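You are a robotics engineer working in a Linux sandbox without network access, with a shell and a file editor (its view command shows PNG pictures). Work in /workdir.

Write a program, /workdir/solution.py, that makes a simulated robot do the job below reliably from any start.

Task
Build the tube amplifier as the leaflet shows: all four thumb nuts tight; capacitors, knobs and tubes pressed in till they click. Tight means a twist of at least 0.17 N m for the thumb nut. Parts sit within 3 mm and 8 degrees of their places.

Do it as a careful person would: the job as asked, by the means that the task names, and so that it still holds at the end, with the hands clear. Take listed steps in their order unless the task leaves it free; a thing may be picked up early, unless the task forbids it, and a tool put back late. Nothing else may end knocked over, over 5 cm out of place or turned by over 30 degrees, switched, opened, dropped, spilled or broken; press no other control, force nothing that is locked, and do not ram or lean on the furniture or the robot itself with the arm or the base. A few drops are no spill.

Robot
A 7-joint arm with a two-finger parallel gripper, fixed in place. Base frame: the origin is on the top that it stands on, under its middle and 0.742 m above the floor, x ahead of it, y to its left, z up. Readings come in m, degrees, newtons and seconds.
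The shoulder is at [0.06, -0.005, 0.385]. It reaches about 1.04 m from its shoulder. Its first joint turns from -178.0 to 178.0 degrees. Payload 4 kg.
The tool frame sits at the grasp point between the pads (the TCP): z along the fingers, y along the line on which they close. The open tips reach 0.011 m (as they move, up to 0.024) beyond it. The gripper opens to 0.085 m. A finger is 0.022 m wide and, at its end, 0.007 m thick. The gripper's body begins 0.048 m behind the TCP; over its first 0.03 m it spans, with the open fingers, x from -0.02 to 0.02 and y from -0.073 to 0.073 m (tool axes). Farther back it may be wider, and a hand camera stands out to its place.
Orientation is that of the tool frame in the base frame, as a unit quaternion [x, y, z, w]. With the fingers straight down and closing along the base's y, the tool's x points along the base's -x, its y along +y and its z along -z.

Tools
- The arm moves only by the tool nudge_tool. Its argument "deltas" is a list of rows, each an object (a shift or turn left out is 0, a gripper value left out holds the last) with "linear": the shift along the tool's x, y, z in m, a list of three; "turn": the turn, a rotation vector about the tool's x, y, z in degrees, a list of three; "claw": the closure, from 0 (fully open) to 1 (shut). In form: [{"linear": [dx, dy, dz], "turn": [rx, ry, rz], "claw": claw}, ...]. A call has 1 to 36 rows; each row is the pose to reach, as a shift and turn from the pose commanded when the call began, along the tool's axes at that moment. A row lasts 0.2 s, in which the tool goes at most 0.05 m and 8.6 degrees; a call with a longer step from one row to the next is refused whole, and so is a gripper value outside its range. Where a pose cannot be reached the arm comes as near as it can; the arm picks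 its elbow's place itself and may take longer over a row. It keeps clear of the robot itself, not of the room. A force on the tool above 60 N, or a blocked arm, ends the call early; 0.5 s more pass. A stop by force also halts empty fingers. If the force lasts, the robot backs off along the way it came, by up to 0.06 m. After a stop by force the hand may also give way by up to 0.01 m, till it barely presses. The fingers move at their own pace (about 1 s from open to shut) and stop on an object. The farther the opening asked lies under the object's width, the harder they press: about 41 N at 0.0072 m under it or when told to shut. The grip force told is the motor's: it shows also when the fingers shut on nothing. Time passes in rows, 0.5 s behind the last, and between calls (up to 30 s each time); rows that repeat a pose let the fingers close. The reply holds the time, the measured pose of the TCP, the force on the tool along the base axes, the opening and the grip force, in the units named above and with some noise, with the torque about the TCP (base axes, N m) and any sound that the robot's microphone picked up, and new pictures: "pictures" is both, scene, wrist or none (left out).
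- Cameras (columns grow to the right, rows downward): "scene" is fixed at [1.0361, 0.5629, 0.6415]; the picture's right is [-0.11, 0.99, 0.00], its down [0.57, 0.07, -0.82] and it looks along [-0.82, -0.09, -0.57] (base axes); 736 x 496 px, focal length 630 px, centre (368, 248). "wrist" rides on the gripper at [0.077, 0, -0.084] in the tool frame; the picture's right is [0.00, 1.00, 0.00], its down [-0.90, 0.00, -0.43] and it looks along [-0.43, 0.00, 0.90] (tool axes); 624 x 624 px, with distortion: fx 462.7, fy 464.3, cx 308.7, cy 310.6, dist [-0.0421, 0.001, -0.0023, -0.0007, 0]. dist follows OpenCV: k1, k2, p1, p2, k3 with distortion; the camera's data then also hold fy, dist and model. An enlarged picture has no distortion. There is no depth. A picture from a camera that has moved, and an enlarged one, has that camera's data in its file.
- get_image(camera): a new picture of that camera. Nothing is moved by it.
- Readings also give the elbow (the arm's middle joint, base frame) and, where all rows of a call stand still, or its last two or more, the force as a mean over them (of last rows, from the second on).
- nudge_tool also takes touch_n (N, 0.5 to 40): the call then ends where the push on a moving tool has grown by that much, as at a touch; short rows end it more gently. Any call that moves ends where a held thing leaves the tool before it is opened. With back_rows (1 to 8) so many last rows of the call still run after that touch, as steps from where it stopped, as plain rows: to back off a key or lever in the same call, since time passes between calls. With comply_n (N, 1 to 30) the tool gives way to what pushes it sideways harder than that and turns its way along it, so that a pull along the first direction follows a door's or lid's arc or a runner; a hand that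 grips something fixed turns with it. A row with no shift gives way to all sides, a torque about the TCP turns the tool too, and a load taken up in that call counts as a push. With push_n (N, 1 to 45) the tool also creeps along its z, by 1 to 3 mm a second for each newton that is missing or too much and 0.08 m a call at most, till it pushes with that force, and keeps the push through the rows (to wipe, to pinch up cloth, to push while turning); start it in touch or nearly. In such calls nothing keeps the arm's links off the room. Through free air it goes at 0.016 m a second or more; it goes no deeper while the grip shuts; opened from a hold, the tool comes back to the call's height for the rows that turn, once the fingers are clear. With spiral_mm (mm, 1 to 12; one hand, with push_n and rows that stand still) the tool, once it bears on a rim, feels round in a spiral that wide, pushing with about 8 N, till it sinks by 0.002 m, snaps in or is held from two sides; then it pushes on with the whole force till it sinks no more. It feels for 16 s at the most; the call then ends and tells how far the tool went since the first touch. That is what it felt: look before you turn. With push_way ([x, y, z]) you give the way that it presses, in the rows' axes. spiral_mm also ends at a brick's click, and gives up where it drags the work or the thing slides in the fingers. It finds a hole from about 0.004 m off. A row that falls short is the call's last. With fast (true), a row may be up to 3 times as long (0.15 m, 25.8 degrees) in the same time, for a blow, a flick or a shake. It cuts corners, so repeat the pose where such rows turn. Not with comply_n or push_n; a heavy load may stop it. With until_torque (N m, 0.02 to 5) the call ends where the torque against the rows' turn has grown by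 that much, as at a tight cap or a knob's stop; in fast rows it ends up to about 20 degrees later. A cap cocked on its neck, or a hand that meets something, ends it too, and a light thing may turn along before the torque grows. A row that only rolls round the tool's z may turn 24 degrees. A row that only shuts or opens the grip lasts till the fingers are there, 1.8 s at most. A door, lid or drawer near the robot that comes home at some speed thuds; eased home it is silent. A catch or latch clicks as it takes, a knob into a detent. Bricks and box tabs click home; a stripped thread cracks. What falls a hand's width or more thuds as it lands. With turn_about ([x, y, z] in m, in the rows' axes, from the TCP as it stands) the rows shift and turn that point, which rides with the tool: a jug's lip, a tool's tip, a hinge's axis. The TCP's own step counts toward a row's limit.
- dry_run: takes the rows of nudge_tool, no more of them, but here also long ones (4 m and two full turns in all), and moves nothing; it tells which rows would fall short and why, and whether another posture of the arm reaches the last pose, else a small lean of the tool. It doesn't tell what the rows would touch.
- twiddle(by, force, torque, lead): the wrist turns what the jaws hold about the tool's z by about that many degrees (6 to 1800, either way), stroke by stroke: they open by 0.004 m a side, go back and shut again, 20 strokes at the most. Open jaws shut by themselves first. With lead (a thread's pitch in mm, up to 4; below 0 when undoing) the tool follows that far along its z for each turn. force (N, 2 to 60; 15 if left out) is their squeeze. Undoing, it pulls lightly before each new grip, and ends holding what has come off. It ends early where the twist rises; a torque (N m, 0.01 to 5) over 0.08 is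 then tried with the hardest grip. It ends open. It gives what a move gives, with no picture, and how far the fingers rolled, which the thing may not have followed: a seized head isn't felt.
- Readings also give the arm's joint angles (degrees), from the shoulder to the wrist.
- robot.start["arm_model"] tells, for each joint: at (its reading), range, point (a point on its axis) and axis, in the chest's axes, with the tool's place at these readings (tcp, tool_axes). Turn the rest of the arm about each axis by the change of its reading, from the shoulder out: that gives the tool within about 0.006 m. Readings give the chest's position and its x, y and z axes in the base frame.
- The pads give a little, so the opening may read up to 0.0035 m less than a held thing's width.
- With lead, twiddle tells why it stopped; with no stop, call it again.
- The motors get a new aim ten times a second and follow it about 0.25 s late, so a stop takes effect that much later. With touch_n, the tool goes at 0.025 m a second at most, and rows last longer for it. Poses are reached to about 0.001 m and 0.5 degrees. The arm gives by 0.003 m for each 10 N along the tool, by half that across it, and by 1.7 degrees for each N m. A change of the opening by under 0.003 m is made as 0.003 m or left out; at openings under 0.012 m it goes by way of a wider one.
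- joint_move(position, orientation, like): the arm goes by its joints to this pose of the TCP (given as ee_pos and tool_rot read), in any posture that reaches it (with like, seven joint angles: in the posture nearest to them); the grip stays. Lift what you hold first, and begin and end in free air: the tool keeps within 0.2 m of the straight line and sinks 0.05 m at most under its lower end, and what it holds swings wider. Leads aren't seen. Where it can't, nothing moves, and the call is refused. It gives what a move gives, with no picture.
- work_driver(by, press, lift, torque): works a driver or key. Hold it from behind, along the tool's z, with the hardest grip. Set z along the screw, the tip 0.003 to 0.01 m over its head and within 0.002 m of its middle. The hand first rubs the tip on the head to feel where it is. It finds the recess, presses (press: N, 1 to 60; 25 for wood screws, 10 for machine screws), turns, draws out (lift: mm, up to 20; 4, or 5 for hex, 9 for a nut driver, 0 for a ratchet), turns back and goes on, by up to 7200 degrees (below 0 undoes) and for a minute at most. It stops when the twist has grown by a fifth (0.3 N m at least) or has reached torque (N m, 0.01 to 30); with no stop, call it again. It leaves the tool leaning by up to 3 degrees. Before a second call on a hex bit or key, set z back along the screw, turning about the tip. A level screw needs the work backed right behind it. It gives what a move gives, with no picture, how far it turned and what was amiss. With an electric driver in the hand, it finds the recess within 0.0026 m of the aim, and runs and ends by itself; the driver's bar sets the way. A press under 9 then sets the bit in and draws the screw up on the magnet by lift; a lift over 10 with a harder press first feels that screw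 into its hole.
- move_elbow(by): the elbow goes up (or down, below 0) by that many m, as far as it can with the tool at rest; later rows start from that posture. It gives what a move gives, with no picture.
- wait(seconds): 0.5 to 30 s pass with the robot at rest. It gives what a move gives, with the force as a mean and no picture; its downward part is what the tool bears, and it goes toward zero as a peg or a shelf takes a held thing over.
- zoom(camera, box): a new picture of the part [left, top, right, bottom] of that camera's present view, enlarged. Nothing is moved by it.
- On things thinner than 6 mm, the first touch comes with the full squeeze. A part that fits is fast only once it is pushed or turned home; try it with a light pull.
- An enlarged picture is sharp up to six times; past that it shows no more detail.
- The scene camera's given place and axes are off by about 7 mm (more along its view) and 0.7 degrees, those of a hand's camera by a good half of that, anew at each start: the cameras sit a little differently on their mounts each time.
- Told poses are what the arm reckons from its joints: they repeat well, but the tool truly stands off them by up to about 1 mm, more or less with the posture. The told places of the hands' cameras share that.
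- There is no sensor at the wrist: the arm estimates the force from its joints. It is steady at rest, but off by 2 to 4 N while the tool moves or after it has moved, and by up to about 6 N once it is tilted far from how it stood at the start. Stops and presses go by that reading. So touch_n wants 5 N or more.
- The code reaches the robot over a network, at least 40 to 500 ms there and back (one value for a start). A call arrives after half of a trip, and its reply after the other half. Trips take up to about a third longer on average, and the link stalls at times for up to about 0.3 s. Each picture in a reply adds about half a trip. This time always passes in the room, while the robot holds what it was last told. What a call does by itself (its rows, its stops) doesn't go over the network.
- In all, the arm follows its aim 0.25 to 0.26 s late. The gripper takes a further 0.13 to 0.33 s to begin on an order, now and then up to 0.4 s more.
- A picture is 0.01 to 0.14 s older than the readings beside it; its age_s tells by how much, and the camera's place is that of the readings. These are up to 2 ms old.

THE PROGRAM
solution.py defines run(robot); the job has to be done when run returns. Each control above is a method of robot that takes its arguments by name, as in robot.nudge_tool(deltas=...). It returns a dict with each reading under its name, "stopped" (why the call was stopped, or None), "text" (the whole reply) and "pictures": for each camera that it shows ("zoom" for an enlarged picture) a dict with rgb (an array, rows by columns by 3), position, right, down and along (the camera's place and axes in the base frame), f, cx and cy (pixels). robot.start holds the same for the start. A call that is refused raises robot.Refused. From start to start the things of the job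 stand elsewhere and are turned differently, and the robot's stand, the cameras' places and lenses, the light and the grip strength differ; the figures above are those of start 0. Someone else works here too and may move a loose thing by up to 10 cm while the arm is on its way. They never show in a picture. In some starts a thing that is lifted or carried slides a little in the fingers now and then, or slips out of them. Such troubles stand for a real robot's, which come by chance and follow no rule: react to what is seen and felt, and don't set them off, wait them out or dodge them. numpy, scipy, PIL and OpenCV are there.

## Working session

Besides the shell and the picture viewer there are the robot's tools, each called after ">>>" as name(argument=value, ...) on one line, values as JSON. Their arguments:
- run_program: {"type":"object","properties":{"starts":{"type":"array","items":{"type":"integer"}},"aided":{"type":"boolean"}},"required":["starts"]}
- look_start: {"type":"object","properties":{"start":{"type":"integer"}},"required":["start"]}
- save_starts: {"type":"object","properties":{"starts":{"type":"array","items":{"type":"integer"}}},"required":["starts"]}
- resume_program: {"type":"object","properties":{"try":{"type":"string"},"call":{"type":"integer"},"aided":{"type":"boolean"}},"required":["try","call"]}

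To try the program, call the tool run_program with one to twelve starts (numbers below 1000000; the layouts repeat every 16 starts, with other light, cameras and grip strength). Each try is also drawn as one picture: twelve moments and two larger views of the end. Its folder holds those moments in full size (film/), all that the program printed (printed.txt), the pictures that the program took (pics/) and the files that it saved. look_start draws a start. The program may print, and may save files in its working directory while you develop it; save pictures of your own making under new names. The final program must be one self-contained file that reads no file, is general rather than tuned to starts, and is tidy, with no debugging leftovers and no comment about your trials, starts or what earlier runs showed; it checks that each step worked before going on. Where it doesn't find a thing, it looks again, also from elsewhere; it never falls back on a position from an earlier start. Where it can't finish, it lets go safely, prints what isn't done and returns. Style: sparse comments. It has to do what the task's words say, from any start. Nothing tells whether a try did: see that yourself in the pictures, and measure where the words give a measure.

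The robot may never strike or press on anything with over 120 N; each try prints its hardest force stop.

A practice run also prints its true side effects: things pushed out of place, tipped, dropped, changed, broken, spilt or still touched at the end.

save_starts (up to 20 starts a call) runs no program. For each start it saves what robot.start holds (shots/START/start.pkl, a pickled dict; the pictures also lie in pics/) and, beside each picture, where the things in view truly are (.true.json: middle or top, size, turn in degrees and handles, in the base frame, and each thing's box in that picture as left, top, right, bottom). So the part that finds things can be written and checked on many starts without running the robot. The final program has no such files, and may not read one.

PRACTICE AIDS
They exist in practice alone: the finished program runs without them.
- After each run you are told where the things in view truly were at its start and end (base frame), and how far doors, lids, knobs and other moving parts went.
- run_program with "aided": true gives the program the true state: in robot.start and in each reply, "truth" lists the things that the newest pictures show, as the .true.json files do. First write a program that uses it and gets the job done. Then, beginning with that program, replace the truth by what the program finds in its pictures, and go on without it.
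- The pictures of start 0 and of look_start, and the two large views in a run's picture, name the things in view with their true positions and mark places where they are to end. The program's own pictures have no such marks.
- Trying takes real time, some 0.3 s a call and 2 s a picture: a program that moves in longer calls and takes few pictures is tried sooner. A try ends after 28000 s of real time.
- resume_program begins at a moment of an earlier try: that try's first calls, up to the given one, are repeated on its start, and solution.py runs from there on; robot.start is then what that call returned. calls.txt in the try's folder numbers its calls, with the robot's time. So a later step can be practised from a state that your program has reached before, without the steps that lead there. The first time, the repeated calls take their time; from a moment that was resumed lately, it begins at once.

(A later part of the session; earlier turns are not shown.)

```bash
cd /workdir; cat src/00_head.py src/05_shapes.py src/10_arm.py src/17_things.py
```

```text
"""Builds the tube amplifier. Lengths are in mm, angles in degrees, poses are 4x4 matrices."""
import collections
import contextlib
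import copy
import itertools
import re

import cv2
import numpy as np
from scipy import ndimage
from scipy.spatial.transform import Rotation

X, Y, Z = np.eye(3)
DOWN = np.diag([-1.0, 1.0, -1.0])


class Trouble(Exception):
    """A step did not work out and may be tried again."""


def unit(v):
    v = np.asarray(v, float)
    return v / np.maximum(np.linalg.norm(v, axis=-1, keepdims=True), 1e-12)


def norm(v):
    return np.linalg.norm(v, axis=-1)


def wrap(angle):
    return (angle + 180) % 360 - 180


def rot(vector):
    """The matrix of a rotation vector."""
    angle = np.radians(norm(vector))[..., None, None]
    K = np.cross(np.eye(3), unit(vector)[..., None, :])
    return np.eye(3) + np.sin(angle) * K + (1 - np.cos(angle)) * (K @ K)


def rotvec(matrix):
    return Rotation.from_matrix(matrix).as_rotvec(degrees=True)


def heading(v):
    return np.degrees(np.arctan2(v[..., 1], v[..., 0]))


def angle_between(a, b):
    return np.degrees(np.arccos(np.clip(np.sum(unit(a) * unit(b), axis=-1), -1, 1)))


def swing(a, b):
    """The shortest turn that takes direction a to b, as a rotation vector."""
    axis = np.cross(a, b) + 1e-10 * np.cross(a, [0.6, 0.64, 0.48])
    return unit(axis) * angle_between(a, b)[..., None]


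def pose(position=(0, 0, 0), rotation=np.eye(3)):
    T = np.zeros(np.broadcast_shapes(np.shape(position)[:-1], np.shape(rotation)[:-2]) + (4, 4))
    T[..., :3, 3], T[..., :3, :3], T[..., 3, 3] = position, rotation, 1
    return T


def turned(vector):
    return pose(rotation=rot(vector))


def inverse(T):
    return np.linalg.inv(T)


def apply(T, points):
    return np.asarray(points, float) @ T[:3, :3].T + T[:3, 3]


def shifted(T, by):
    return pose(by) @ T


# ---------------------------------------------------------------- shapes

class Solid:
    """A box, or a cylinder along z, by its middle's pose and its half sizes."""

    def __init__(self, T, half, is_round=False):
        self.T, self.half, self.is_round = T, np.array(half, float), is_round

    def distance(self, points):
        local = np.abs((points - self.T[:3, 3]) @ self.T[:3, :3])
        if self.is_round:
            out = np.stack([np.hypot(local[..., 0], local[..., 1]), local[..., 2]], -1) - self.half[1:]
        else:
            out = local - self.half
        return norm(np.maximum(out, 0)) + np.minimum(out.max(-1), 0)

    def corners(self, grow=0.0):
        return apply(self.T, np.array(list(itertools.product((-1, 1), repeat=3))) * (self.half + grow))

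    def skin(self, step=12.0):
        """Points all over the solid."""
        local = np.array(list(itertools.product(*(np.linspace(-1, 1, 2 * int(h / step + 1) + 1) for h in self.half))))
        local = local[np.abs(local).max(1) > 0.99]
        if self.is_round:
            local[:, :2] /= np.maximum(norm(local[:, :2]), 1)[:, None]
        return apply(self.T, local * self.half)


def block(x, y, length, width, low, high):
    return Solid(pose([x, y, (low + high) / 2]), [length / 2, width / 2, (high - low) / 2])


def post(x, y, radius, low, high):
    return Solid(pose([x, y, (low + high) / 2]), [radius, radius, (high - low) / 2], True)


def placed(solids, T):
    return [Solid(T @ solid.T, solid.half, solid.is_round) for solid in solids]


def hidden(points, eye, solids):
    """Which of the points the solids hide from the eye."""
    steps = np.concatenate([np.geomspace(1, 60, 32), np.arange(70, 330, 12)])
    ray = eye - points
    way = (eye - ray)[:, None] + unit(ray)[:, None] * np.minimum(steps, norm(ray)[:, None])[..., None]
    covered = np.zeros(len(way), bool)
    for solid in solids:
        near = solid.distance(way[:, 20::4]).min(-1) < 26
        covered[near] |= solid.distance(way[near]).min(-1) < -0.35
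    return covered


def clearance(poses, spheres, solids, enough=20.0):
    """How far a body of spheres stays from the solids at each pose, up to enough."""
    centres = poses[:, None, :3, 3] + spheres[:, :3] @ np.swapaxes(poses[:, :3, :3], 1, 2)
    cells = np.unique(np.floor(spheres[:, :3] / 60 + [0.5, 0, 0.5]), axis=0, return_inverse=True)[1].ravel()
    groups = [np.flatnonzero(cells == cell) for cell in range(cells.max() + 1)]
    middles = np.stack([centres[:, group].mean(1) for group in groups], 1)
    sizes = [(norm(spheres[group, :3] - spheres[group, :3].mean(0)) + spheres[group, 3]).max() for group in groups]
    least = np.full(len(poses), float(enough))
    for solid in solids:
        near = solid.distance(middles) - sizes < least[:, None]
        for k in np.flatnonzero(near.any(0)):
            gaps = solid.distance(centres[np.ix_(near[:, k], groups[k])]) - spheres[groups[k], 3]
            least[near[:, k]] = np.minimum(least[near[:, k]], gaps.min(-1))
    return least


def rim(x, y, radius, z, outward=1, count=None):
    """A level circle as points, tangents and the normals of the wall that it bounds."""
    turn = np.linspace(0, 2 * np.pi, count or int(12 + 3 * radius), endpoint=False)
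    out = np.stack([np.cos(turn), np.sin(turn), 0 * turn], -1)
    return [x, y, z] + radius * out, np.cross(Z, out), outward * out


def border(x, y, length, width, z, step=4.0):
    """The same for a level rectangle, without its corners."""
    sides = []
    for out, half, span in ((X, length, width), (-X, length, width), (Y, width, length), (-Y, width, length)):
        along = np.cross(Z, out)
        points = [x, y, z] + out * half / 2 + np.arange(4 - span / 2, span / 2 - 3, step)[:, None] * along
        sides.append((points, 0 * points + along, 0 * points + out))
    return tuple(np.concatenate(column) for column in zip(*sides))


class Shape:
    """What a thing fills and the edges that it shows. It is held by the last of its solids.

    tops bound a face that looks up; brinks count only where their wall is turned away from the eye.
    """

    def __init__(self, name, solids, tops=(), brinks=()):
        self.name, self.handle = name, solids[-1]
        self.solids, self.opaque, self.tops, self.brinks = solids, solids, tops, brinks
        self.skin = np.concatenate([solid.skin() for solid in solids])

    def outline(self, eye):
        found = [edge[:2] for edge in self.tops]
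        for points, tangents, walls in self.brinks:
            keep = np.sum(unit(eye - points) * walls, axis=-1) < 0.03
            found.append((points[keep], tangents[keep]))
        return tuple(np.concatenate(column) for column in zip(*found))


class Round(Shape):
    """A turned part by its profile of (radius, z, sharp) from the foot up. Its colour shows best at z = core."""

    def __init__(self, name, profile, solids, core=0.0):
        super().__init__(name, solids)
        self.profile, self.core, self.opaque = np.array(profile, float), core, []
        self.radius, self.half = self.profile[:, :2].max(0)

    def depth(self, axis):
        """How far below its middle the part reaches with its axis in that direction."""
        return np.max(self.profile[:, 0] * norm(axis[..., None, :2]) - self.profile[:, 1] * axis[..., 2:], axis=-1)

    def outline(self, eye, step=1.0):
        radii, heights, sharp = self.profile.T
        toward, span = np.radians(heading(eye)), max(norm(eye[:2]), 1e-6)
        normals = unit(np.diff(self.profile[:, :2], axis=0))[:, ::-1] * [1, -1]
        bias = normals[:, 1] * (eye[2] - heights[1:]) - normals[:, 0] * radii[1:]
        found = []
        for k in range(1, len(radii) - 1):
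            points, tangents, out = rim(0, 0, radii[k], heights[k], count=int(6.3 * radii[k] / step) + 4)
            below, above = normals[k - 1:k + 1, :1] * (out @ eye) + bias[k - 1:k + 1, None] > 0
            keep = below | above if sharp[k] else below ^ above
            found.append((points[keep], tangents[keep]))
        for k in np.flatnonzero(np.abs(bias) < np.abs(normals[:, 0]) * span):
            for turn in toward + np.array([-1, 1]) * np.arccos(-bias[k] / (normals[k, 0] * span)):
                a, b = np.c_[np.outer(radii[k:k + 2], [np.cos(turn), np.sin(turn)]), heights[k:k + 2]]
                count = round(norm(np.cross(b - a, unit(eye))) / step)
                points = a + (np.arange(count)[:, None] + 0.5) * (b - a) / max(count, 1)
                found.append((points, 0 * points + unit(b - a)))
        points, tangents = (np.concatenate(column) for column in zip(*found))
        way = points[:, None] + unit(eye - points)[:, None] * np.array([1, 2, 4, 7, 12, 20, 32])[:, None]
        keep = np.all(norm(way[..., :2]) > np.interp(way[..., 2], heights, radii) - 0.3, axis=1)
        return points[keep], tangents[keep]


# ---------------------------------------------------------------- the arm

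LENS = pose([77.3, 0.7, -84.0], rot(-25.47 * Y) @ rot(90 * Z))
OPEN = 85.3
GIVE = np.array([0.2, 0.2, 0.5])  # mm per N
JOINT_SPAN = np.array([[-70, -20, -75, 10, -125, -113, -166], [99, 116, 75, 144, 125, 113, 166]])


def tip_reach(gap):
    """How far the finger tips stand beyond the TCP at this opening."""
    return np.sqrt(57.5 ** 2 - (gap / 2 - 5.7) ** 2) - 33.2


def hand_spheres(gap):
    """The hand as spheres (x, y, z, radius) in the tool frame."""
    half, tip = gap / 2, tip_reach(gap)
    found = [(x, half + y, tip - z, 0) for x in np.linspace(-11, 11, 5) for y in (0, 7.5)
             for z in (0, 4, 9, 15, 22, 30)]
    links = [((-4, 4), (half + 10, tip - 9.5), (half + 10, tip - 36), 3.5, 5),
             ((-7, 0, 7), (half + 8, tip - 44), (half + 25.5, tip - 51), 7, 3),
             ((-13, 0, 13), (half + 7.5, tip - 44), (13, -77), 6.5, 6),
             ((-6, 6), (half + 25.5, tip - 51), (56 + half / 6, -63 - half / 1.8), 8, 6),
             ((0,), (0, -70), (24, -78), 22, 2),
             ((0,), (0, -125), (0, -150), 42, 2),
             ((0,), (0, -190), (0, -310), 48, 4),
             ((80,), (0, -98), (0, -98), 21, 1),
             ((52,), (0, -114), (0, -114), 12, 1),
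             ((-41,), (0, -94), (20, -94), 16, 2),
             ((-41,), (0, -110), (20, -110), 16, 2),
             ((57,), (0, -151), (28, -151), 23, 2)]
    for xs, first, last, radius, count in links:
        found += [(x, y, z, radius) for x in xs for y, z in np.linspace(first, last, count)]
    return np.unique(np.concatenate([found, np.multiply(found, [1, -1, 1, 1])]), axis=0)


def hand_blinds(gap):
    """The parts of the hand that stand in its camera's view, in the tool frame."""
    half, tip = gap / 2, tip_reach(gap)
    found = [block(0, 0, 44, 90, -95, -54)]
    for side in (-1, 1):
        found += [block(0, side * (half + 3.75), 22, 7.5, tip - 38, tip),
                  block(0, side * (half + 7), 16, 14, tip - 38, tip - 5),
                  block(0, side * (half + 17), 39, 34, -90, tip - 37)]
    return found


def pad_edges(gap):
    """Points and tangents of the pads' edges that the hand's camera sees, in the tool frame."""
    lines = [((11, 1.55, -4), (11, 1.55, -35), 16), ((11, 6.65, -4), (11, 6.65, -35), 16),
             ((11, 2.3, -37), (11, 6, -37), 6), ((-11, 0.05, -4), (-11, 0.05, -35), 16), ((-8, 0.25, 0), (8, 0.25, 0), 10)]
    points = np.concatenate([np.linspace(*line) for line in lines]) + [0, gap / 2, tip_reach(gap)]
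    tangents = np.concatenate([[unit(np.subtract(b, a))] * count for a, b, count in lines])
    return tuple(np.concatenate([one, one * [1, -1, 1]]) for one in (points, tangents))


def strain(q):
    """How awkward joint angles are; 100 or more where they are not to be used."""
    outside = np.any((q < JOINT_SPAN[0]) | (q > JOINT_SPAN[1]), axis=-1)
    return (100 * outside + (q[..., 2] / 60) ** 2 + (q[..., 4] / 60) ** 2 + (q[..., 6] / 130) ** 4
            + (np.maximum(26 - q[..., 3], 0) / 10) ** 2 + (np.maximum(q[..., 3] - 136, 0) / 6) ** 2)


class Arm:
    def __init__(self, robot):
        self.robot = robot
        model, chest = robot.start["arm_model"], 1000 * np.array(robot.start["chest position"])
        self.pivots, self.axes, self.zero = 1000 * np.array(model["point"]) + chest, unit(model["axis"]), model["at"]
        self.tool = pose(1000 * np.array(model["tcp"]) + chest, np.transpose(model["tool_axes"]))
        self.shoulder = np.r_[self.pivots[0, :2], self.pivots[1, 2]]
        self.upper, self.fore, self.hand = norm(np.diff([*self.pivots[1::2], self.tool[:3, 3]], axis=0))
        self.clicked = False
        self.read(robot.start)
        self.aim = self.pose

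    def read(self, reply):
        self.reply = reply
        self.pose = pose(1000 * np.array(reply["ee_pos"]), Rotation.from_quat(reply["tool_rot"]).as_matrix())
        self.joints = np.array(reply["joint angles"])
        self.force = np.array(reply["ft_force"])
        self.gap = min(1000 * reply["finger_gap"], OPEN)
        for sound in re.findall("snap|click|pop", reply.get("heard", "")):
            self.clicked = sound != "pop"
        return reply

    def links(self, q):
        """The tool's pose and the joints' pivots and axes at these joint angles."""
        turns = pose(self.pivots) @ turned(self.axes * (q - self.zero)[:, None]) @ pose(-self.pivots)
        frames = np.array(list(itertools.accumulate(turns, np.matmul)))
        pivots, axes = (np.einsum("nij,nj->ni", frames[:, :3, :3], v) for v in (self.pivots, self.axes))
        return frames[-1] @ self.tool, pivots + frames[:, :3, 3], axes

    def track(self, q, poses):
        """The joint angles that the arm will take as it follows the poses from q."""
        found = []
        for goal in poses:
            for _ in range(2):
                T, pivots, axes = self.links(q)
                J = np.r_[np.cross(axes, T[:3, 3] - pivots).T / 1000, axes.T]
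                miss = np.r_[np.degrees((goal - T)[:3, 3] / 1000), rotvec(goal[:3, :3] @ T[:3, :3].T)]
                q = q + J.T @ np.linalg.solve(J @ J.T + 1e-5 * np.eye(6), miss)
            found.append(q)
        return np.array(found)

    def posture(self, poses):
        """The least awkward joint angles for these poses."""
        R = poses[..., None, :3, :3]
        wrist = poses[..., None, :3, 3] - self.hand * R[..., 2] - self.shoulder
        q1 = np.minimum(heading(wrist) + np.arange(-36, 37, 12), JOINT_SPAN[1, 0] - 6)
        ahead = np.sum(wrist * rot(q1[..., None] * Z)[..., 0], axis=-1)
        near = (norm(wrist) ** 2 + self.upper ** 2 - self.fore ** 2) / (2 * self.upper * np.hypot(ahead, wrist[..., 2]))
        q2 = np.degrees(np.arctan2(ahead, wrist[..., 2]) - np.arccos(np.clip(near, -1, 1)))
        upper = rot(q1[..., None] * Z) @ rot(q2[..., None] * Y)
        fore = np.sum(upper * wrist[..., None], axis=-2) - self.upper * Z
        q3, q4 = -heading(fore), np.where(near < 1, angle_between(fore, Z), 0)
        M = np.swapaxes(upper @ rot(-q3[..., None] * Z) @ rot(q4[..., None] * Y), -1, -2) @ R * [-1, -1, 1]
        side = np.where(M[..., 0, 2:] < 0, -1, 1)
        q5, q6 = -heading(side * M[..., 2]), side[..., 0] * angle_between(M[..., 2], Z)
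        q = np.stack([q1, q2, q3, q4, q5, q6, -heading(side * M[..., 2, :] * [-1, 1, 1])], -1)
        return np.take_along_axis(q, strain(q).argmin(-1)[..., None, None], -2)[..., 0, :]

    def twist(self, T):
        """A pose as bearing of the wrist, lean of the tool and its roll from 'camera outward'."""
        bearing = heading(T[..., :3, 3] - self.hand * T[..., :3, 2] - self.shoulder)
        lean = swing(-Z, T[..., :3, 2])
        return bearing, lean, wrap(heading((rot(-lean) @ T[..., :3, :3])[..., 0]) - bearing)

    def line(self, start, goal, step=40.0, turn=8.0):
        """Poses on the straight way to goal that roll the way round which the last joint allows."""
        (b0, lean0, roll0), (b1, lean1, roll1) = self.twist(start), self.twist(goal)
        spin = wrap(b1 - b0) + roll1 - roll0
        if abs(wrap(spin)) < 20:
            spin = wrap(spin)
        shift = goal[:3, 3] - start[:3, 3]
        level = rot(-lean0) @ start[:3, :3]
        for count in itertools.count(max(1, int(np.ceil(max(norm(shift) / step, abs(spin) / turn))))):
            s = np.arange(count + 1)[:, None] / count
            R = rot(lean0 + s * (lean1 - lean0)) @ rot(s * spin * Z) @ level
            if norm(rotvec(np.swapaxes(R[:-1], 1, 2) @ R[1:])).max() <= turn + 0.1:
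                return pose(start[:3, 3] + s * shift, R)[1:]

    def rows(self, poses, gaps=()):
        rows = [{"linear": (T[:3, 3] / 1000).tolist(), "turn": rotvec(T[:3, :3]).tolist()}
                for T in inverse(self.aim) @ np.array(poses)]
        for row, gap in zip(rows, gaps):
            if gap is not None:
                row["claw"] = float(np.clip(1 - gap / OPEN, 0, 1))
        return rows

    def follow(self, poses, gap=None, **options):
        """Runs through the poses, with one opening or one for each; returns why the arm stopped early, or None."""
        gaps = gap if isinstance(gap, list) else [gap] * len(poses)
        for first in range(0, len(poses), 36):
            part = poses[first:first + 36]
            reply = self.read(self.robot.nudge_tool(deltas=self.rows(part, gaps[first:]), **options))
            stopped = reply["stopped"] or ("out of reach" if "out of reach" in reply["text"] else None)
            self.aim = self.pose if stopped or "push_n" in options or "comply_n" in options else part[-1]
            if stopped:
                return stopped
        return None

    def by_joints(self, goal, like):
        self.read(self.robot.joint_move(position=(goal[:3, 3] / 1000).tolist(),
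                                        orientation=Rotation.from_matrix(goal[:3, :3]).as_quat().tolist(),
                                        like=like.tolist()))
        self.aim = self.pose if self.reply["stopped"] else goal
        return self.reply["stopped"]


# ---------------------------------------------------------------- the things

STUDS = [(-88, 46), (88, 46), (88, -46), (-88, -46)]
SOCKETS = [(55, 16), (-55, 16)]
RINGS = [(21, 43), (-21, 43)]
SHAFTS = [(45, -36), (0, -36), (-45, -36)]
PEGS = [(x, -75) for x in (-335, -285, -235, -185)]
HOLES = [(185, 115), (255, 115)]
TABLE_TOP = -9.0

STAND = [block(15, 45, 210, 340, 67, 101), post(-45, 160, 38, 100, 900), post(0, 0, 118, -10, 70),
         post(60, 0, 50, 100, 440)]
TABLE = block(0, -50, 1800, 1400, -60, TABLE_TOP)
MAT = Shape("mat", [block(0, 0, 840, 320, -40, 0)], tops=[border(0, 0, 840, 320, 0, 8)])
LEAFLET = Solid(pose([0, 166, TABLE_TOP], rot(-31 * X)) @ pose([0, 5, 152]), [211, 5, 155])
HOLDER = block(220, 115, 120, 40, -5, 13)
PILLAR = block(-530, 230, 160, 160, -10, 2000)
FITTINGS = [LEAFLET, block(0, 270, 424, 200, -20, -7), block(0, 320, 360, 70, -9, 190),
            PILLAR, HOLDER,
            *[post(x, y, 2.5, 0, 12) for x, y in PEGS]]

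PLINTH = Shape("plinth", [block(0, 0, 240, 150, 0, 24), *[post(x, y, 3, 24, 74) for x, y in STUDS]],
               brinks=[border(0, 0, 239.4, 149.4, 23)])
BOARD = Shape("circuit board",
              [block(0, 0, 200, 115, 0, 2),
               *[post(x, y, 14.5, 2, 36) for x, y in SOCKETS], *[post(x, y, 11.8, 2, 7.2) for x, y in RINGS],
               *[block(x, y, 16, 16, 2, 19) for x, y in SHAFTS], *[post(x, y, 4, 19, 46) for x, y in SHAFTS],
               block(0, 2.5, 26, 30, 2, 25)],
              tops=[*[rim(x, y, r, 36) for x, y in SOCKETS for r in (14.5, 10)],
                    *[rim(x, y, r, 7.4) for x, y in RINGS for r in (11.85, 9.4)]],
              brinks=[border(0, 0, 200, 115, 2), *[rim(x, y, 3.75, 2.3, -1) for x, y in STUDS]])
PLATE = Shape("cover plate", [block(0, 0, 200, 115, 0, 3), block(0, 16, 46, 46, 3, 37)],
              brinks=[border(0, 0, 200, 115, 3), *[rim(x, y, r, 3, -1) for r, spots in
                                                   ((3.7, STUDS), (6, SHAFTS), (16, SOCKETS)) for x, y in spots]])

SPACER = Round("spacer", [(0, -14, 0), (3.6, -14, 1), (6.5, -14, 1), (6.5, 14, 1), (3.6, 14, 1), (0, 14, 0)],
               [post(0, 0, 6.5, -14, 14)])
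CAPACITOR = Round("capacitor", [(0, -11, 0), (8, -11, 0), (9, -10, 0), (9, 9.8, 0), (8.5, 10.6, 0), (7, 11, 1),
                                (0, 11, 0)], [post(0, 0, 9, -11, 11)])
NUT = Round("thumb nut", [(0, -6, 0), (3.3, -6, 1), (11.4, -6, 0), (12.1, -5, 0), (12.1, 5, 0), (11.4, 6, 1),
                          (3.3, 6, 1), (0, 6, 0)], [post(0, 0, 12.3, -6, 6)])
KNOB = Round("knob", [(0, -8.5, 0), (10.4, -8.5, 1), (11.3, -7.5, 0), (11.3, 7.5, 0), (10.5, 8.5, 1), (0, 8.5, 0)],
             [post(0, 0, 11.4, -8.5, 8.5)])
TUBE = Round("tube", [(0, -35, 0), (9, -34, 0), (9, -25.2, 0), (14, -25.2, 1), (14, -10.9, 1), (12.5, -10.7, 0),
                      (12.5, 24, 0), (10.8, 29.6, 0), (6.3, 33.9, 0), (0, 35.4, 0)],
             [post(0, 0, 9.5, -35, -25), post(0, 0, 14, -25, -11), post(0, 0, 11, 25, 35), post(0, 0, 12.5, -11, 25)],
             core=-18)
COUNTS = {CAPACITOR: 2, NUT: 4, KNOB: 3, TUBE: 2, SPACER: 4}

STUD = Round("stud", [(0, -11.6, 0), (3, -11.6, 1), (3, -1.5, 0), (2, 0, 1), (0, 0, 0)], [post(0, 0, 3, -11.6, 0)])
SHAFT = Round("shaft", [(0, -11, 0), (3, -11, 0), (3, -1, 0), (2, 0, 1), (0, 0, 0)], [post(0, 0, 3, -11, 0)])
RING = Shape("ring", [post(0, 0, 11.8, -5, 0)], tops=[rim(0, 0, 11.85, 0), rim(0, 0, 9.4, 0)])
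SOCKET = Shape("socket", [post(0, 0, 14.5, -4, 0)], tops=[rim(0, 0, 14.5, 0), rim(0, 0, 10, 0)])

# A part goes to each spot of the plinth, at the height home, over a mark whose top is at the height top.
# It slides on till it is at most slack short of home; the hand may lean by up to steepest.
Step = collections.namedtuple("Step", "shape spots home mark top slack steepest")
STEPS = [Step(BOARD, [(0, 0)], 31, STUD, 74, 2, 35),
         Step(CAPACITOR, RINGS, 45, RING, 38.4, 2.8, 45),
         Step(SPACER, STUDS, 47.4, STUD, 74, 2, 45),
         Step(PLATE, [(0, 0)], 61.6, STUD, 74, 2, 35),
         Step(NUT, STUDS, 70.6, STUD, 74, 7.8, 0),
         Step(KNOB, SHAFTS, 75, SHAFT, 77, 3.5, 35),
         Step(TUBE, SOCKETS, 92, SOCKET, 67, 6, 60)]
```

```bash
cd /workdir; cat src/20_vision.py src/25_finding.py src/27_parts.py
```

```text
# ---------------------------------------------------------------- seeing

class View:
    """One picture. mount corrects the place and the lens that its camera is told to have."""

    def __init__(self, picture, mount):
        self.rgb = np.asarray(picture["rgb"], np.uint8)
        self.focal = np.array([picture["f"], picture.get("fy", picture["f"])], float)
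        self.centre = np.array([picture["cx"], picture["cy"]]) - 0.5
        axes = Rotation.from_matrix(np.array([picture[key] for key in ("right", "down", "along")]).T)
        self.told = pose(1000 * np.array(picture["position"]), axes.as_matrix())
        self.clear = np.ones(self.rgb.shape[:2], np.uint8)
        self.blurred = {}
        self.remount(mount)

    def remount(self, mount):
        self.pose = self.told @ mount
        self.eye, self.back = self.pose[:3, 3], inverse(self.pose)

    def pixels(self, local):
        return local[..., :2] / np.maximum(local[..., 2:], 1) * self.focal + self.centre

    def project(self, points):
        return self.pixels(apply(self.back, points))

    def on_plane(self, pixels, height):
        flat = (np.asarray(pixels, float) - self.centre) / self.focal
        ray = flat @ self.pose[:3, :2].T + self.pose[:3, 2]
        return self.eye + ray * (height - self.eye[2]) / ray[..., 2:]

    def scale(self, point):
        """Pixels per mm at that point."""
        return self.focal[0] / max((point - self.eye) @ self.pose[:3, 2], 1)

    def soft(self, sigma):
        if sigma not in self.blurred:
            self.blurred[sigma] = cv2.GaussianBlur(self.rgb.astype(np.float32), (0, 0), sigma)
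        return self.blurred[sigma]

    def shows(self, pixels):
        return sample(self.clear, pixels, cv2.INTER_NEAREST, cv2.BORDER_CONSTANT) > 0

    def cover(self, corners):
        """Marks what lies behind a convex body as not seen."""
        corners = corners[(corners - self.eye) @ self.pose[:3, 2] > 0]
        if len(corners):
            hull = cv2.convexHull(np.clip(self.project(corners), -3e4, 3e4).astype(np.int32))
            cv2.fillConvexPoly(self.clear, hull, 0)

    def without(self, solids):
        view = copy.copy(self)
        view.clear = self.clear.copy()
        for solid in solids:
            view.cover(solid.skin(solid.half[0] / 2))
        view.clear = cv2.erode(view.clear, np.ones((5, 5)))
        return view


def sample(image, pixels, how=cv2.INTER_LINEAR, border=cv2.BORDER_REPLICATE):
    flat = np.asarray(pixels, np.float32).reshape(-1, 2)
    padded = np.zeros((len(flat) // 256 + 1, 256, 2), np.float32)
    padded.reshape(-1, 2)[:len(flat)] = np.clip(flat, -3e4, 3e4)
    values = cv2.remap(image, padded, None, how, borderMode=border)
    return values.reshape(-1, *image.shape[2:])[:len(flat)].reshape(np.shape(pixels)[:-1] + image.shape[2:])


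def edge_offsets(view, pixels, normals, reach):
    """How far along each normal the clearest edge within reach lies, in pixels, and its contrast."""
    sigma = 0.7 if reach < 12 else 1.5
    steps = np.linspace(-1.2, 1.2, 49) * reach
    along = normals[:, ::-1] * [1, -1]
    spots = pixels[:, None] + steps[:, None] * normals[:, None]
    profile = sum(sample(view.soft(sigma), spots + k * sigma * along[:, None]) for k in (-2, 0, 2)) / 3
    step = steps[1] - steps[0]
    slope = norm(ndimage.gaussian_filter1d(profile, max(0.6 / step, 0.7), axis=1, order=1, mode="nearest")) / step
    inner = slope[:, 1:-1]
    peaks = np.where((inner >= slope[:, :-2]) & (inner > slope[:, 2:]), inner, 0)
    best = np.argmax(np.sqrt(peaks) * np.exp(-0.7 * (steps[1:-1] / reach) ** 2), axis=1)
    rows = np.arange(len(best))
    before, top, after = slope[rows, best], slope[rows, best + 1], slope[rows, best + 2]
    between = np.clip(0.5 * (before - after) / np.minimum(before - 2 * top + after, -1e-6), -0.5, 0.5)
    return steps[best + 1] + between * step, peaks[rows, best]


def seen_outline(view, shape, T, others=()):
    """The points of the shape's outline, with their tangents, that the view shows if it stands at T."""
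    points, tangents = shape.outline(apply(inverse(T), view.eye))
    world = apply(T, points)
    keep = view.shows(view.project(world))
    keep[keep] = ~hidden(world[keep], view.eye, placed(shape.opaque, T) + list(others))
    return points[keep], tangents[keep]


def fit_edges(sights, spread, reaches):
    """Finds the numbers x that lay outlines on the pictures' edges.

    A sight is (view, points, tangents, locate), where locate(x) takes the points to the camera's frame.
    spread is how far x may be from zero, reaches how far to look for an edge (mm) in each round.
    Returns x and the share of the points that lie on an edge.
    """
    spread = np.maximum(spread, 1e-4)
    x = np.zeros(len(spread))
    sights = [sight for sight in sights if len(sight[1])]
    if not sights:
        return x, 0.0
    for reach in reaches:
        slopes, misses, contrasts, widths = [], [], [], []
        for view, points, tangents, locate in sights:
            local = apply(locate(x), points)
            pixels = view.pixels(local)
            normals = unit(view.pixels(apply(locate(x), points + 0.1 * tangents)) - pixels)[:, ::-1] * [1, -1]
            width = max(reach * view.focal[0] / np.median(local[:, 2]), 2.0)
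            miss, contrast = edge_offsets(view, pixels, normals, width)
            moved = [view.pixels(apply(locate(x + 0.01 * e), points)) for e in np.eye(len(x))]
            slopes.append(np.sum((moved - pixels) * normals, axis=-1).T / 0.01)
            misses.append(miss)
            contrasts.append(contrast)
            widths.append(np.full(len(miss), width))
        J, miss, contrast, width = map(np.concatenate, (slopes, misses, contrasts, widths))
        trust = contrast ** 2 / (contrast ** 2 + 9) / (0.5 * width) ** 2
        change = 0 * x
        for tight in (1, 0.6, 0.4, 0.25, 0.2, 0.2):
            weight = trust / (1 + ((miss - J @ change) / (tight * width)) ** 2) ** 2
            change = np.linalg.solve(J.T * weight @ J + np.diag(spread ** -2), J.T @ (weight * miss) - x / spread ** 2)
        x = x + change
    return x, np.mean((np.abs(miss - J @ change) < 0.4 * width) & (contrast > 1.5))


def nudged(T, x, axes=np.eye(3)):
    """T shifted by x[:3] and turned about its own origin by x[3:], both along the given axes."""
    return pose(T[:3, 3] + axes @ x[:3], rot(axes @ x[3:6]) @ T[:3, :3])


def fit_pose(views, shape, T, spread, reaches, others=(), axes=np.eye(3)):
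    """Refines the pose of a shape; returns it with the share of its outline that was found."""
    sights = [(view, *seen_outline(view, shape, T, others),
               lambda x, back=view.back: back @ nudged(T, x, axes)) for view in views]
    x, share = fit_edges(sights, spread, reaches)
    return nudged(T, x, axes), share


def search_pose(view, shape, T, spread, starts, others, axes=np.eye(3)):
    """The best fit from T or, where that is poor, from T nudged by each of the starts."""
    fits = []
    for start in [np.zeros(6), *starts]:
        fit = nudged(T, np.asarray(start), axes)
        for reaches in ([2.5, 1.5, 1], [0.7, 0.4]):
            fit, share = fit_pose([view], shape, fit, spread, reaches, others, axes)
        fits.append((fit, share))
        if share > 0.9:
            break
    return max(fits, key=lambda one: one[1] - 0.01 * norm(apply(one[0], shape.skin) - apply(T, shape.skin)).mean())


# ---------------------------------------------------------------- finding

def tones(rgb):
    """Redness, blueness and lightness, as logarithms."""
    red, green, blue = np.moveaxis(np.log(np.asarray(rgb, np.float32) + 8), -1, 0)
    return red - green, blue - green, (red + green + blue) / 3


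def blue_sheet(view):
    """The larger blue patches, each filled out to its convex hull."""
    red, blue, _ = tones(view.soft(1.5))
    mask = ((red < -0.2) & (blue - red > 0.15)) * view.clear
    filled = np.zeros(mask.shape, np.float32)
    for contour in cv2.findContours(cv2.morphologyEx(mask, cv2.MORPH_OPEN, np.ones((3, 3))),
                                    cv2.RETR_EXTERNAL, cv2.CHAIN_APPROX_SIMPLE)[0]:
        if cv2.contourArea(contour) > 400:
            cv2.fillConvexPoly(filled, cv2.convexHull(contour), 1)
    return filled


class Palette:
    """Judges colours against those of the mat and the table, so that the light does not matter."""

    def __init__(self, views, mat):
        colours = []
        for points in (grid(400, 150, 10), grid(400, 60, 10) + [0, -240, TABLE_TOP]):
            spots = [view.project(apply(mat, points)) for view in views]
            seen = [sample(view.rgb, pixels[view.shows(pixels)]) for view, pixels in zip(views, spots)]
            colours.append(np.transpose(tones(np.concatenate(seen))))
        coolness = colours[0] @ [-1, 1, 0]
        self.mat, self.table = np.median(colours[0][coolness > 0.15], axis=0), np.median(colours[1], axis=0)

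    def likeness(self, shape, rgb):
        """How well colours suit that thing, from 0 to 1."""
        red, blue, light = tones(rgb)
        (mat_red, mat_blue, mat_light), (wood_red, wood_blue, wood_light) = self.mat, self.table
        cool = (blue - red - wood_blue + wood_red) / (mat_blue - mat_red - wood_blue + wood_red)
        margins = {
            BOARD: lambda: (mat_blue - blue - 0.25, mat_red - red + 0.15),
            PLINTH: lambda: (0.2 - cool, red - wood_red - 0.03, wood_light - light - 0.35),
            PLATE: lambda: (cool - 0.17, 0.8 - cool, red - mat_red - 0.12, wood_red - red + 0.05),
            CAPACITOR: lambda: (blue - mat_blue - 0.27, cool - 1.25),
            SPACER: lambda: (wood_blue - blue - 0.45, 0.5 * (wood_blue - blue) - red + wood_red),
            NUT: lambda: (mat_light - light - 0.55, cool + 0.4, 1.15 - cool),
            KNOB: lambda: (2 * (cool - 0.13), 0.75 - cool, light - mat_light - 0.25),
            TUBE: lambda: (red - wood_red + 0.08, wood_light - light - 0.7, red - wood_red + 0.2 * (blue - wood_blue) + 0.05),
        }[shape]()
        return np.clip(0.5 + 5 * np.min(margins, axis=0), 0, 1).astype(np.float32)


def grid(half_x, half_y, step):
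    x, y = np.meshgrid(*(np.arange(-(half // step), half // step + 1) * step for half in (half_x, half_y)))
    return np.stack([x, y, 0 * x], -1)


def find_rectangle(views, test, size, frame, half):
    """The level rectangle near the frame that is best filled by test(view): its pose and the share filled."""
    step = size[1] / 45
    points = apply(frame, grid(half, half, step))
    seen = np.array([view.shows(view.project(points)) for view in views])
    votes = np.array([sample(test(view), view.project(points)) for view in views])
    mask = (votes * seen).sum(0) > 0.55 * seen.sum(0)
    layers = np.dstack([mask, ~mask & seen.any(0)]).astype(np.float32)
    middle = len(mask) // 2
    inner = np.round(np.array(size) / step / 2 - 0.5).astype(int) * 2 + 1
    found = []
    for angle in range(-90, 90, 2):
        level = cv2.warpAffine(layers, cv2.getRotationMatrix2D((middle, middle), angle, 1), mask.shape)
        inside, whole = (cv2.boxFilter(level, -1, tuple(box.tolist()), normalize=False, borderType=cv2.BORDER_CONSTANT)
                         for box in (inner, inner + 10))
        score = inside @ [1, -1] + (whole - inside) @ [-1, 0.3]
        row, column = np.unravel_index(score.argmax(), score.shape)
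        found.append((score.max(), angle, column - middle, row - middle, inside[row, column, 0] / inner.prod()))
    _, angle, x, y, share = max(found)
    return frame @ turned(angle * Z) @ pose([x * step, y * step, 0]), share


class Patch:
    """A square of a view round a point, with its edges' directions as doubled angles."""

    def __init__(self, view, point, half, density):
        self.view, self.half = view, half
        self.pitch, self.middle = view.scale(point) / density, view.project(point)
        pixels = self.middle + self.pitch * grid(half, half, 1)[..., :2]
        self.rgb = sample(view.soft(max(round(self.pitch) / 2, 0.7)), pixels)
        logs = np.log(self.rgb + 12)
        field = np.sum((cv2.Scharr(logs, -1, 1, 0) + 1j * cv2.Scharr(logs, -1, 0, 1)) ** 2, axis=-1) / 32 ** 2
        field /= np.abs(field) + 0.5 * ndimage.maximum_filter(np.abs(field), 5) + 0.025 ** 2
        self.field = (1.5 * field * ndimage.minimum_filter(view.shows(pixels), 3)).astype(np.complex64)

    def cells(self, points):
        return (self.view.project(points) - self.middle) / self.pitch + self.half

    def trace(self, T, points, tangents):
        """The cells of an outline, and the factors that make matching edges count as 1."""
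        start, end = self.cells(apply(T, points)), self.cells(apply(T, points + 0.1 * tangents))
        return start, (-(unit(end - start) @ [1, -1j]) ** 2).astype(np.complex64)


def likely_axes(shape):
    tilts, step = ((0, 62, 77, 92, 107), 7) if shape is TUBE else ((0, 17, 30, 42, 58, 74, 90), 12)
    return np.array([rot(side * Z) @ rot(tilt * Y) @ Z for tilt in tilts
                     for side in np.linspace(0, 360, int(360 / step * np.sin(np.radians(tilt))) + 1, endpoint=False)])


def guess_poses(views, palette, shape, point, radius, levels):
    """Poses on one of the levels, with the part's core near the point, that suit the views; the best first."""
    density = 0.75 if shape is TUBE else 1.0
    axes = likely_axes(shape)
    spots = grid(radius, radius, 1 / density).reshape(-1, 3)
    spots = spots[norm(spots) <= radius] + point * [1, 1, 0] + np.multiply.outer(levels, Z)[:, None]
    offsets = shape.depth(axes)[:, None] * Z - shape.core * axes * [1, 1, 0]
    scores = np.zeros((len(axes), *spots.shape[:2]))
    margin = int(1.2 * density * np.hypot(shape.radius, shape.half - shape.core)) + 2
    half = int(density * (radius + 20))
    for view in views:
        patch = Patch(view, point, half + margin, density)
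        windows = np.lib.stride_tricks.sliding_window_view(patch.field, (2 * half + 1,) * 2)
        colour = cv2.GaussianBlur(palette.likeness(shape, patch.rgb), (0, 0), 3)[margin:-margin, margin:-margin]
        for score, axis, offset in zip(scores, axes, offsets):
            T = pose(spots.mean((0, 1)) + offset, rot(swing(Z, axis)))
            cells, factors = patch.trace(T, *shape.outline(apply(inverse(T), view.eye), 2 / density))
            column, row = np.clip(cells - patch.cells(apply(T, shape.core * Z)) + margin + 0.5, 0, 2 * margin).astype(int).T
            match = np.tensordot(factors, windows[row, column], 1).real / len(cells) + 0.2 * colour
            score += sample(match, patch.cells(spots + offset + shape.core * axis) - margin, border=cv2.BORDER_CONSTANT)
    scores = scores.reshape(len(axes), -1)
    order = np.argsort(-scores.max(1))
    return pose(spots.reshape(-1, 3)[scores.argmax(1)] + offsets, rot(swing(Z, axes)))[order]


def agreement(views, palette, shape, T, others=()):
    """How well edges and colour bear out a part at T, from 0 to about 1."""
    edges, colours, whole = [], [], 0
    for view in views:
        whole += len(shape.outline(apply(inverse(T), view.eye))[0])
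        patch = Patch(view, T[:3, 3], int(4 * max(shape.half, shape.radius)), min(view.scale(T[:3, 3]), 2))
        cells, factors = patch.trace(T, *seen_outline(view, shape, T, others))
        edges += list((factors * (sample(np.dstack([patch.field.real, patch.field.imag]), cells) @ [1, 1j])).real)
        inside = np.concatenate([rim(0, 0, 0.8 * shape.radius, shape.core + z)[0] for z in (-3, 3)])
        colours.append(palette.likeness(shape, sample(patch.rgb, patch.cells(apply(T, inside)))).mean())
    return np.sum(edges) / max(len(edges) + 10, 0.75 * whole) * min(0.3 + (4 if shape is TUBE else 2) * np.mean(colours), 1)


def match_part(views, palette, shape, point, radius, levels, others=()):
    """The best pose of a part near the point, after how well it agrees with the views."""
    tried, found = [], []
    for T in guess_poses(views, palette, shape, point, radius, levels)[:30]:
        slants = [angle_between(T[:3, 2], axis) for axis in tried]
        if len(tried) < 4 and all(20 < slant < (181 if shape is TUBE else 160) for slant in slants) or T[2, 2] == 1:
            tried.append(T[:3, 2])
            upright = T[2, 2] == 1
            for reaches in ([2, 1.5], [1, 0.8]):
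                T, _ = fit_pose(views, shape, T, [2, 2, 1, *[0 if upright else 5] * 3], reaches, others)
            found.append((agreement(views, palette, shape, T, others) + 0.03 * upright, T))
    return max(found, key=lambda one: one[0])
```

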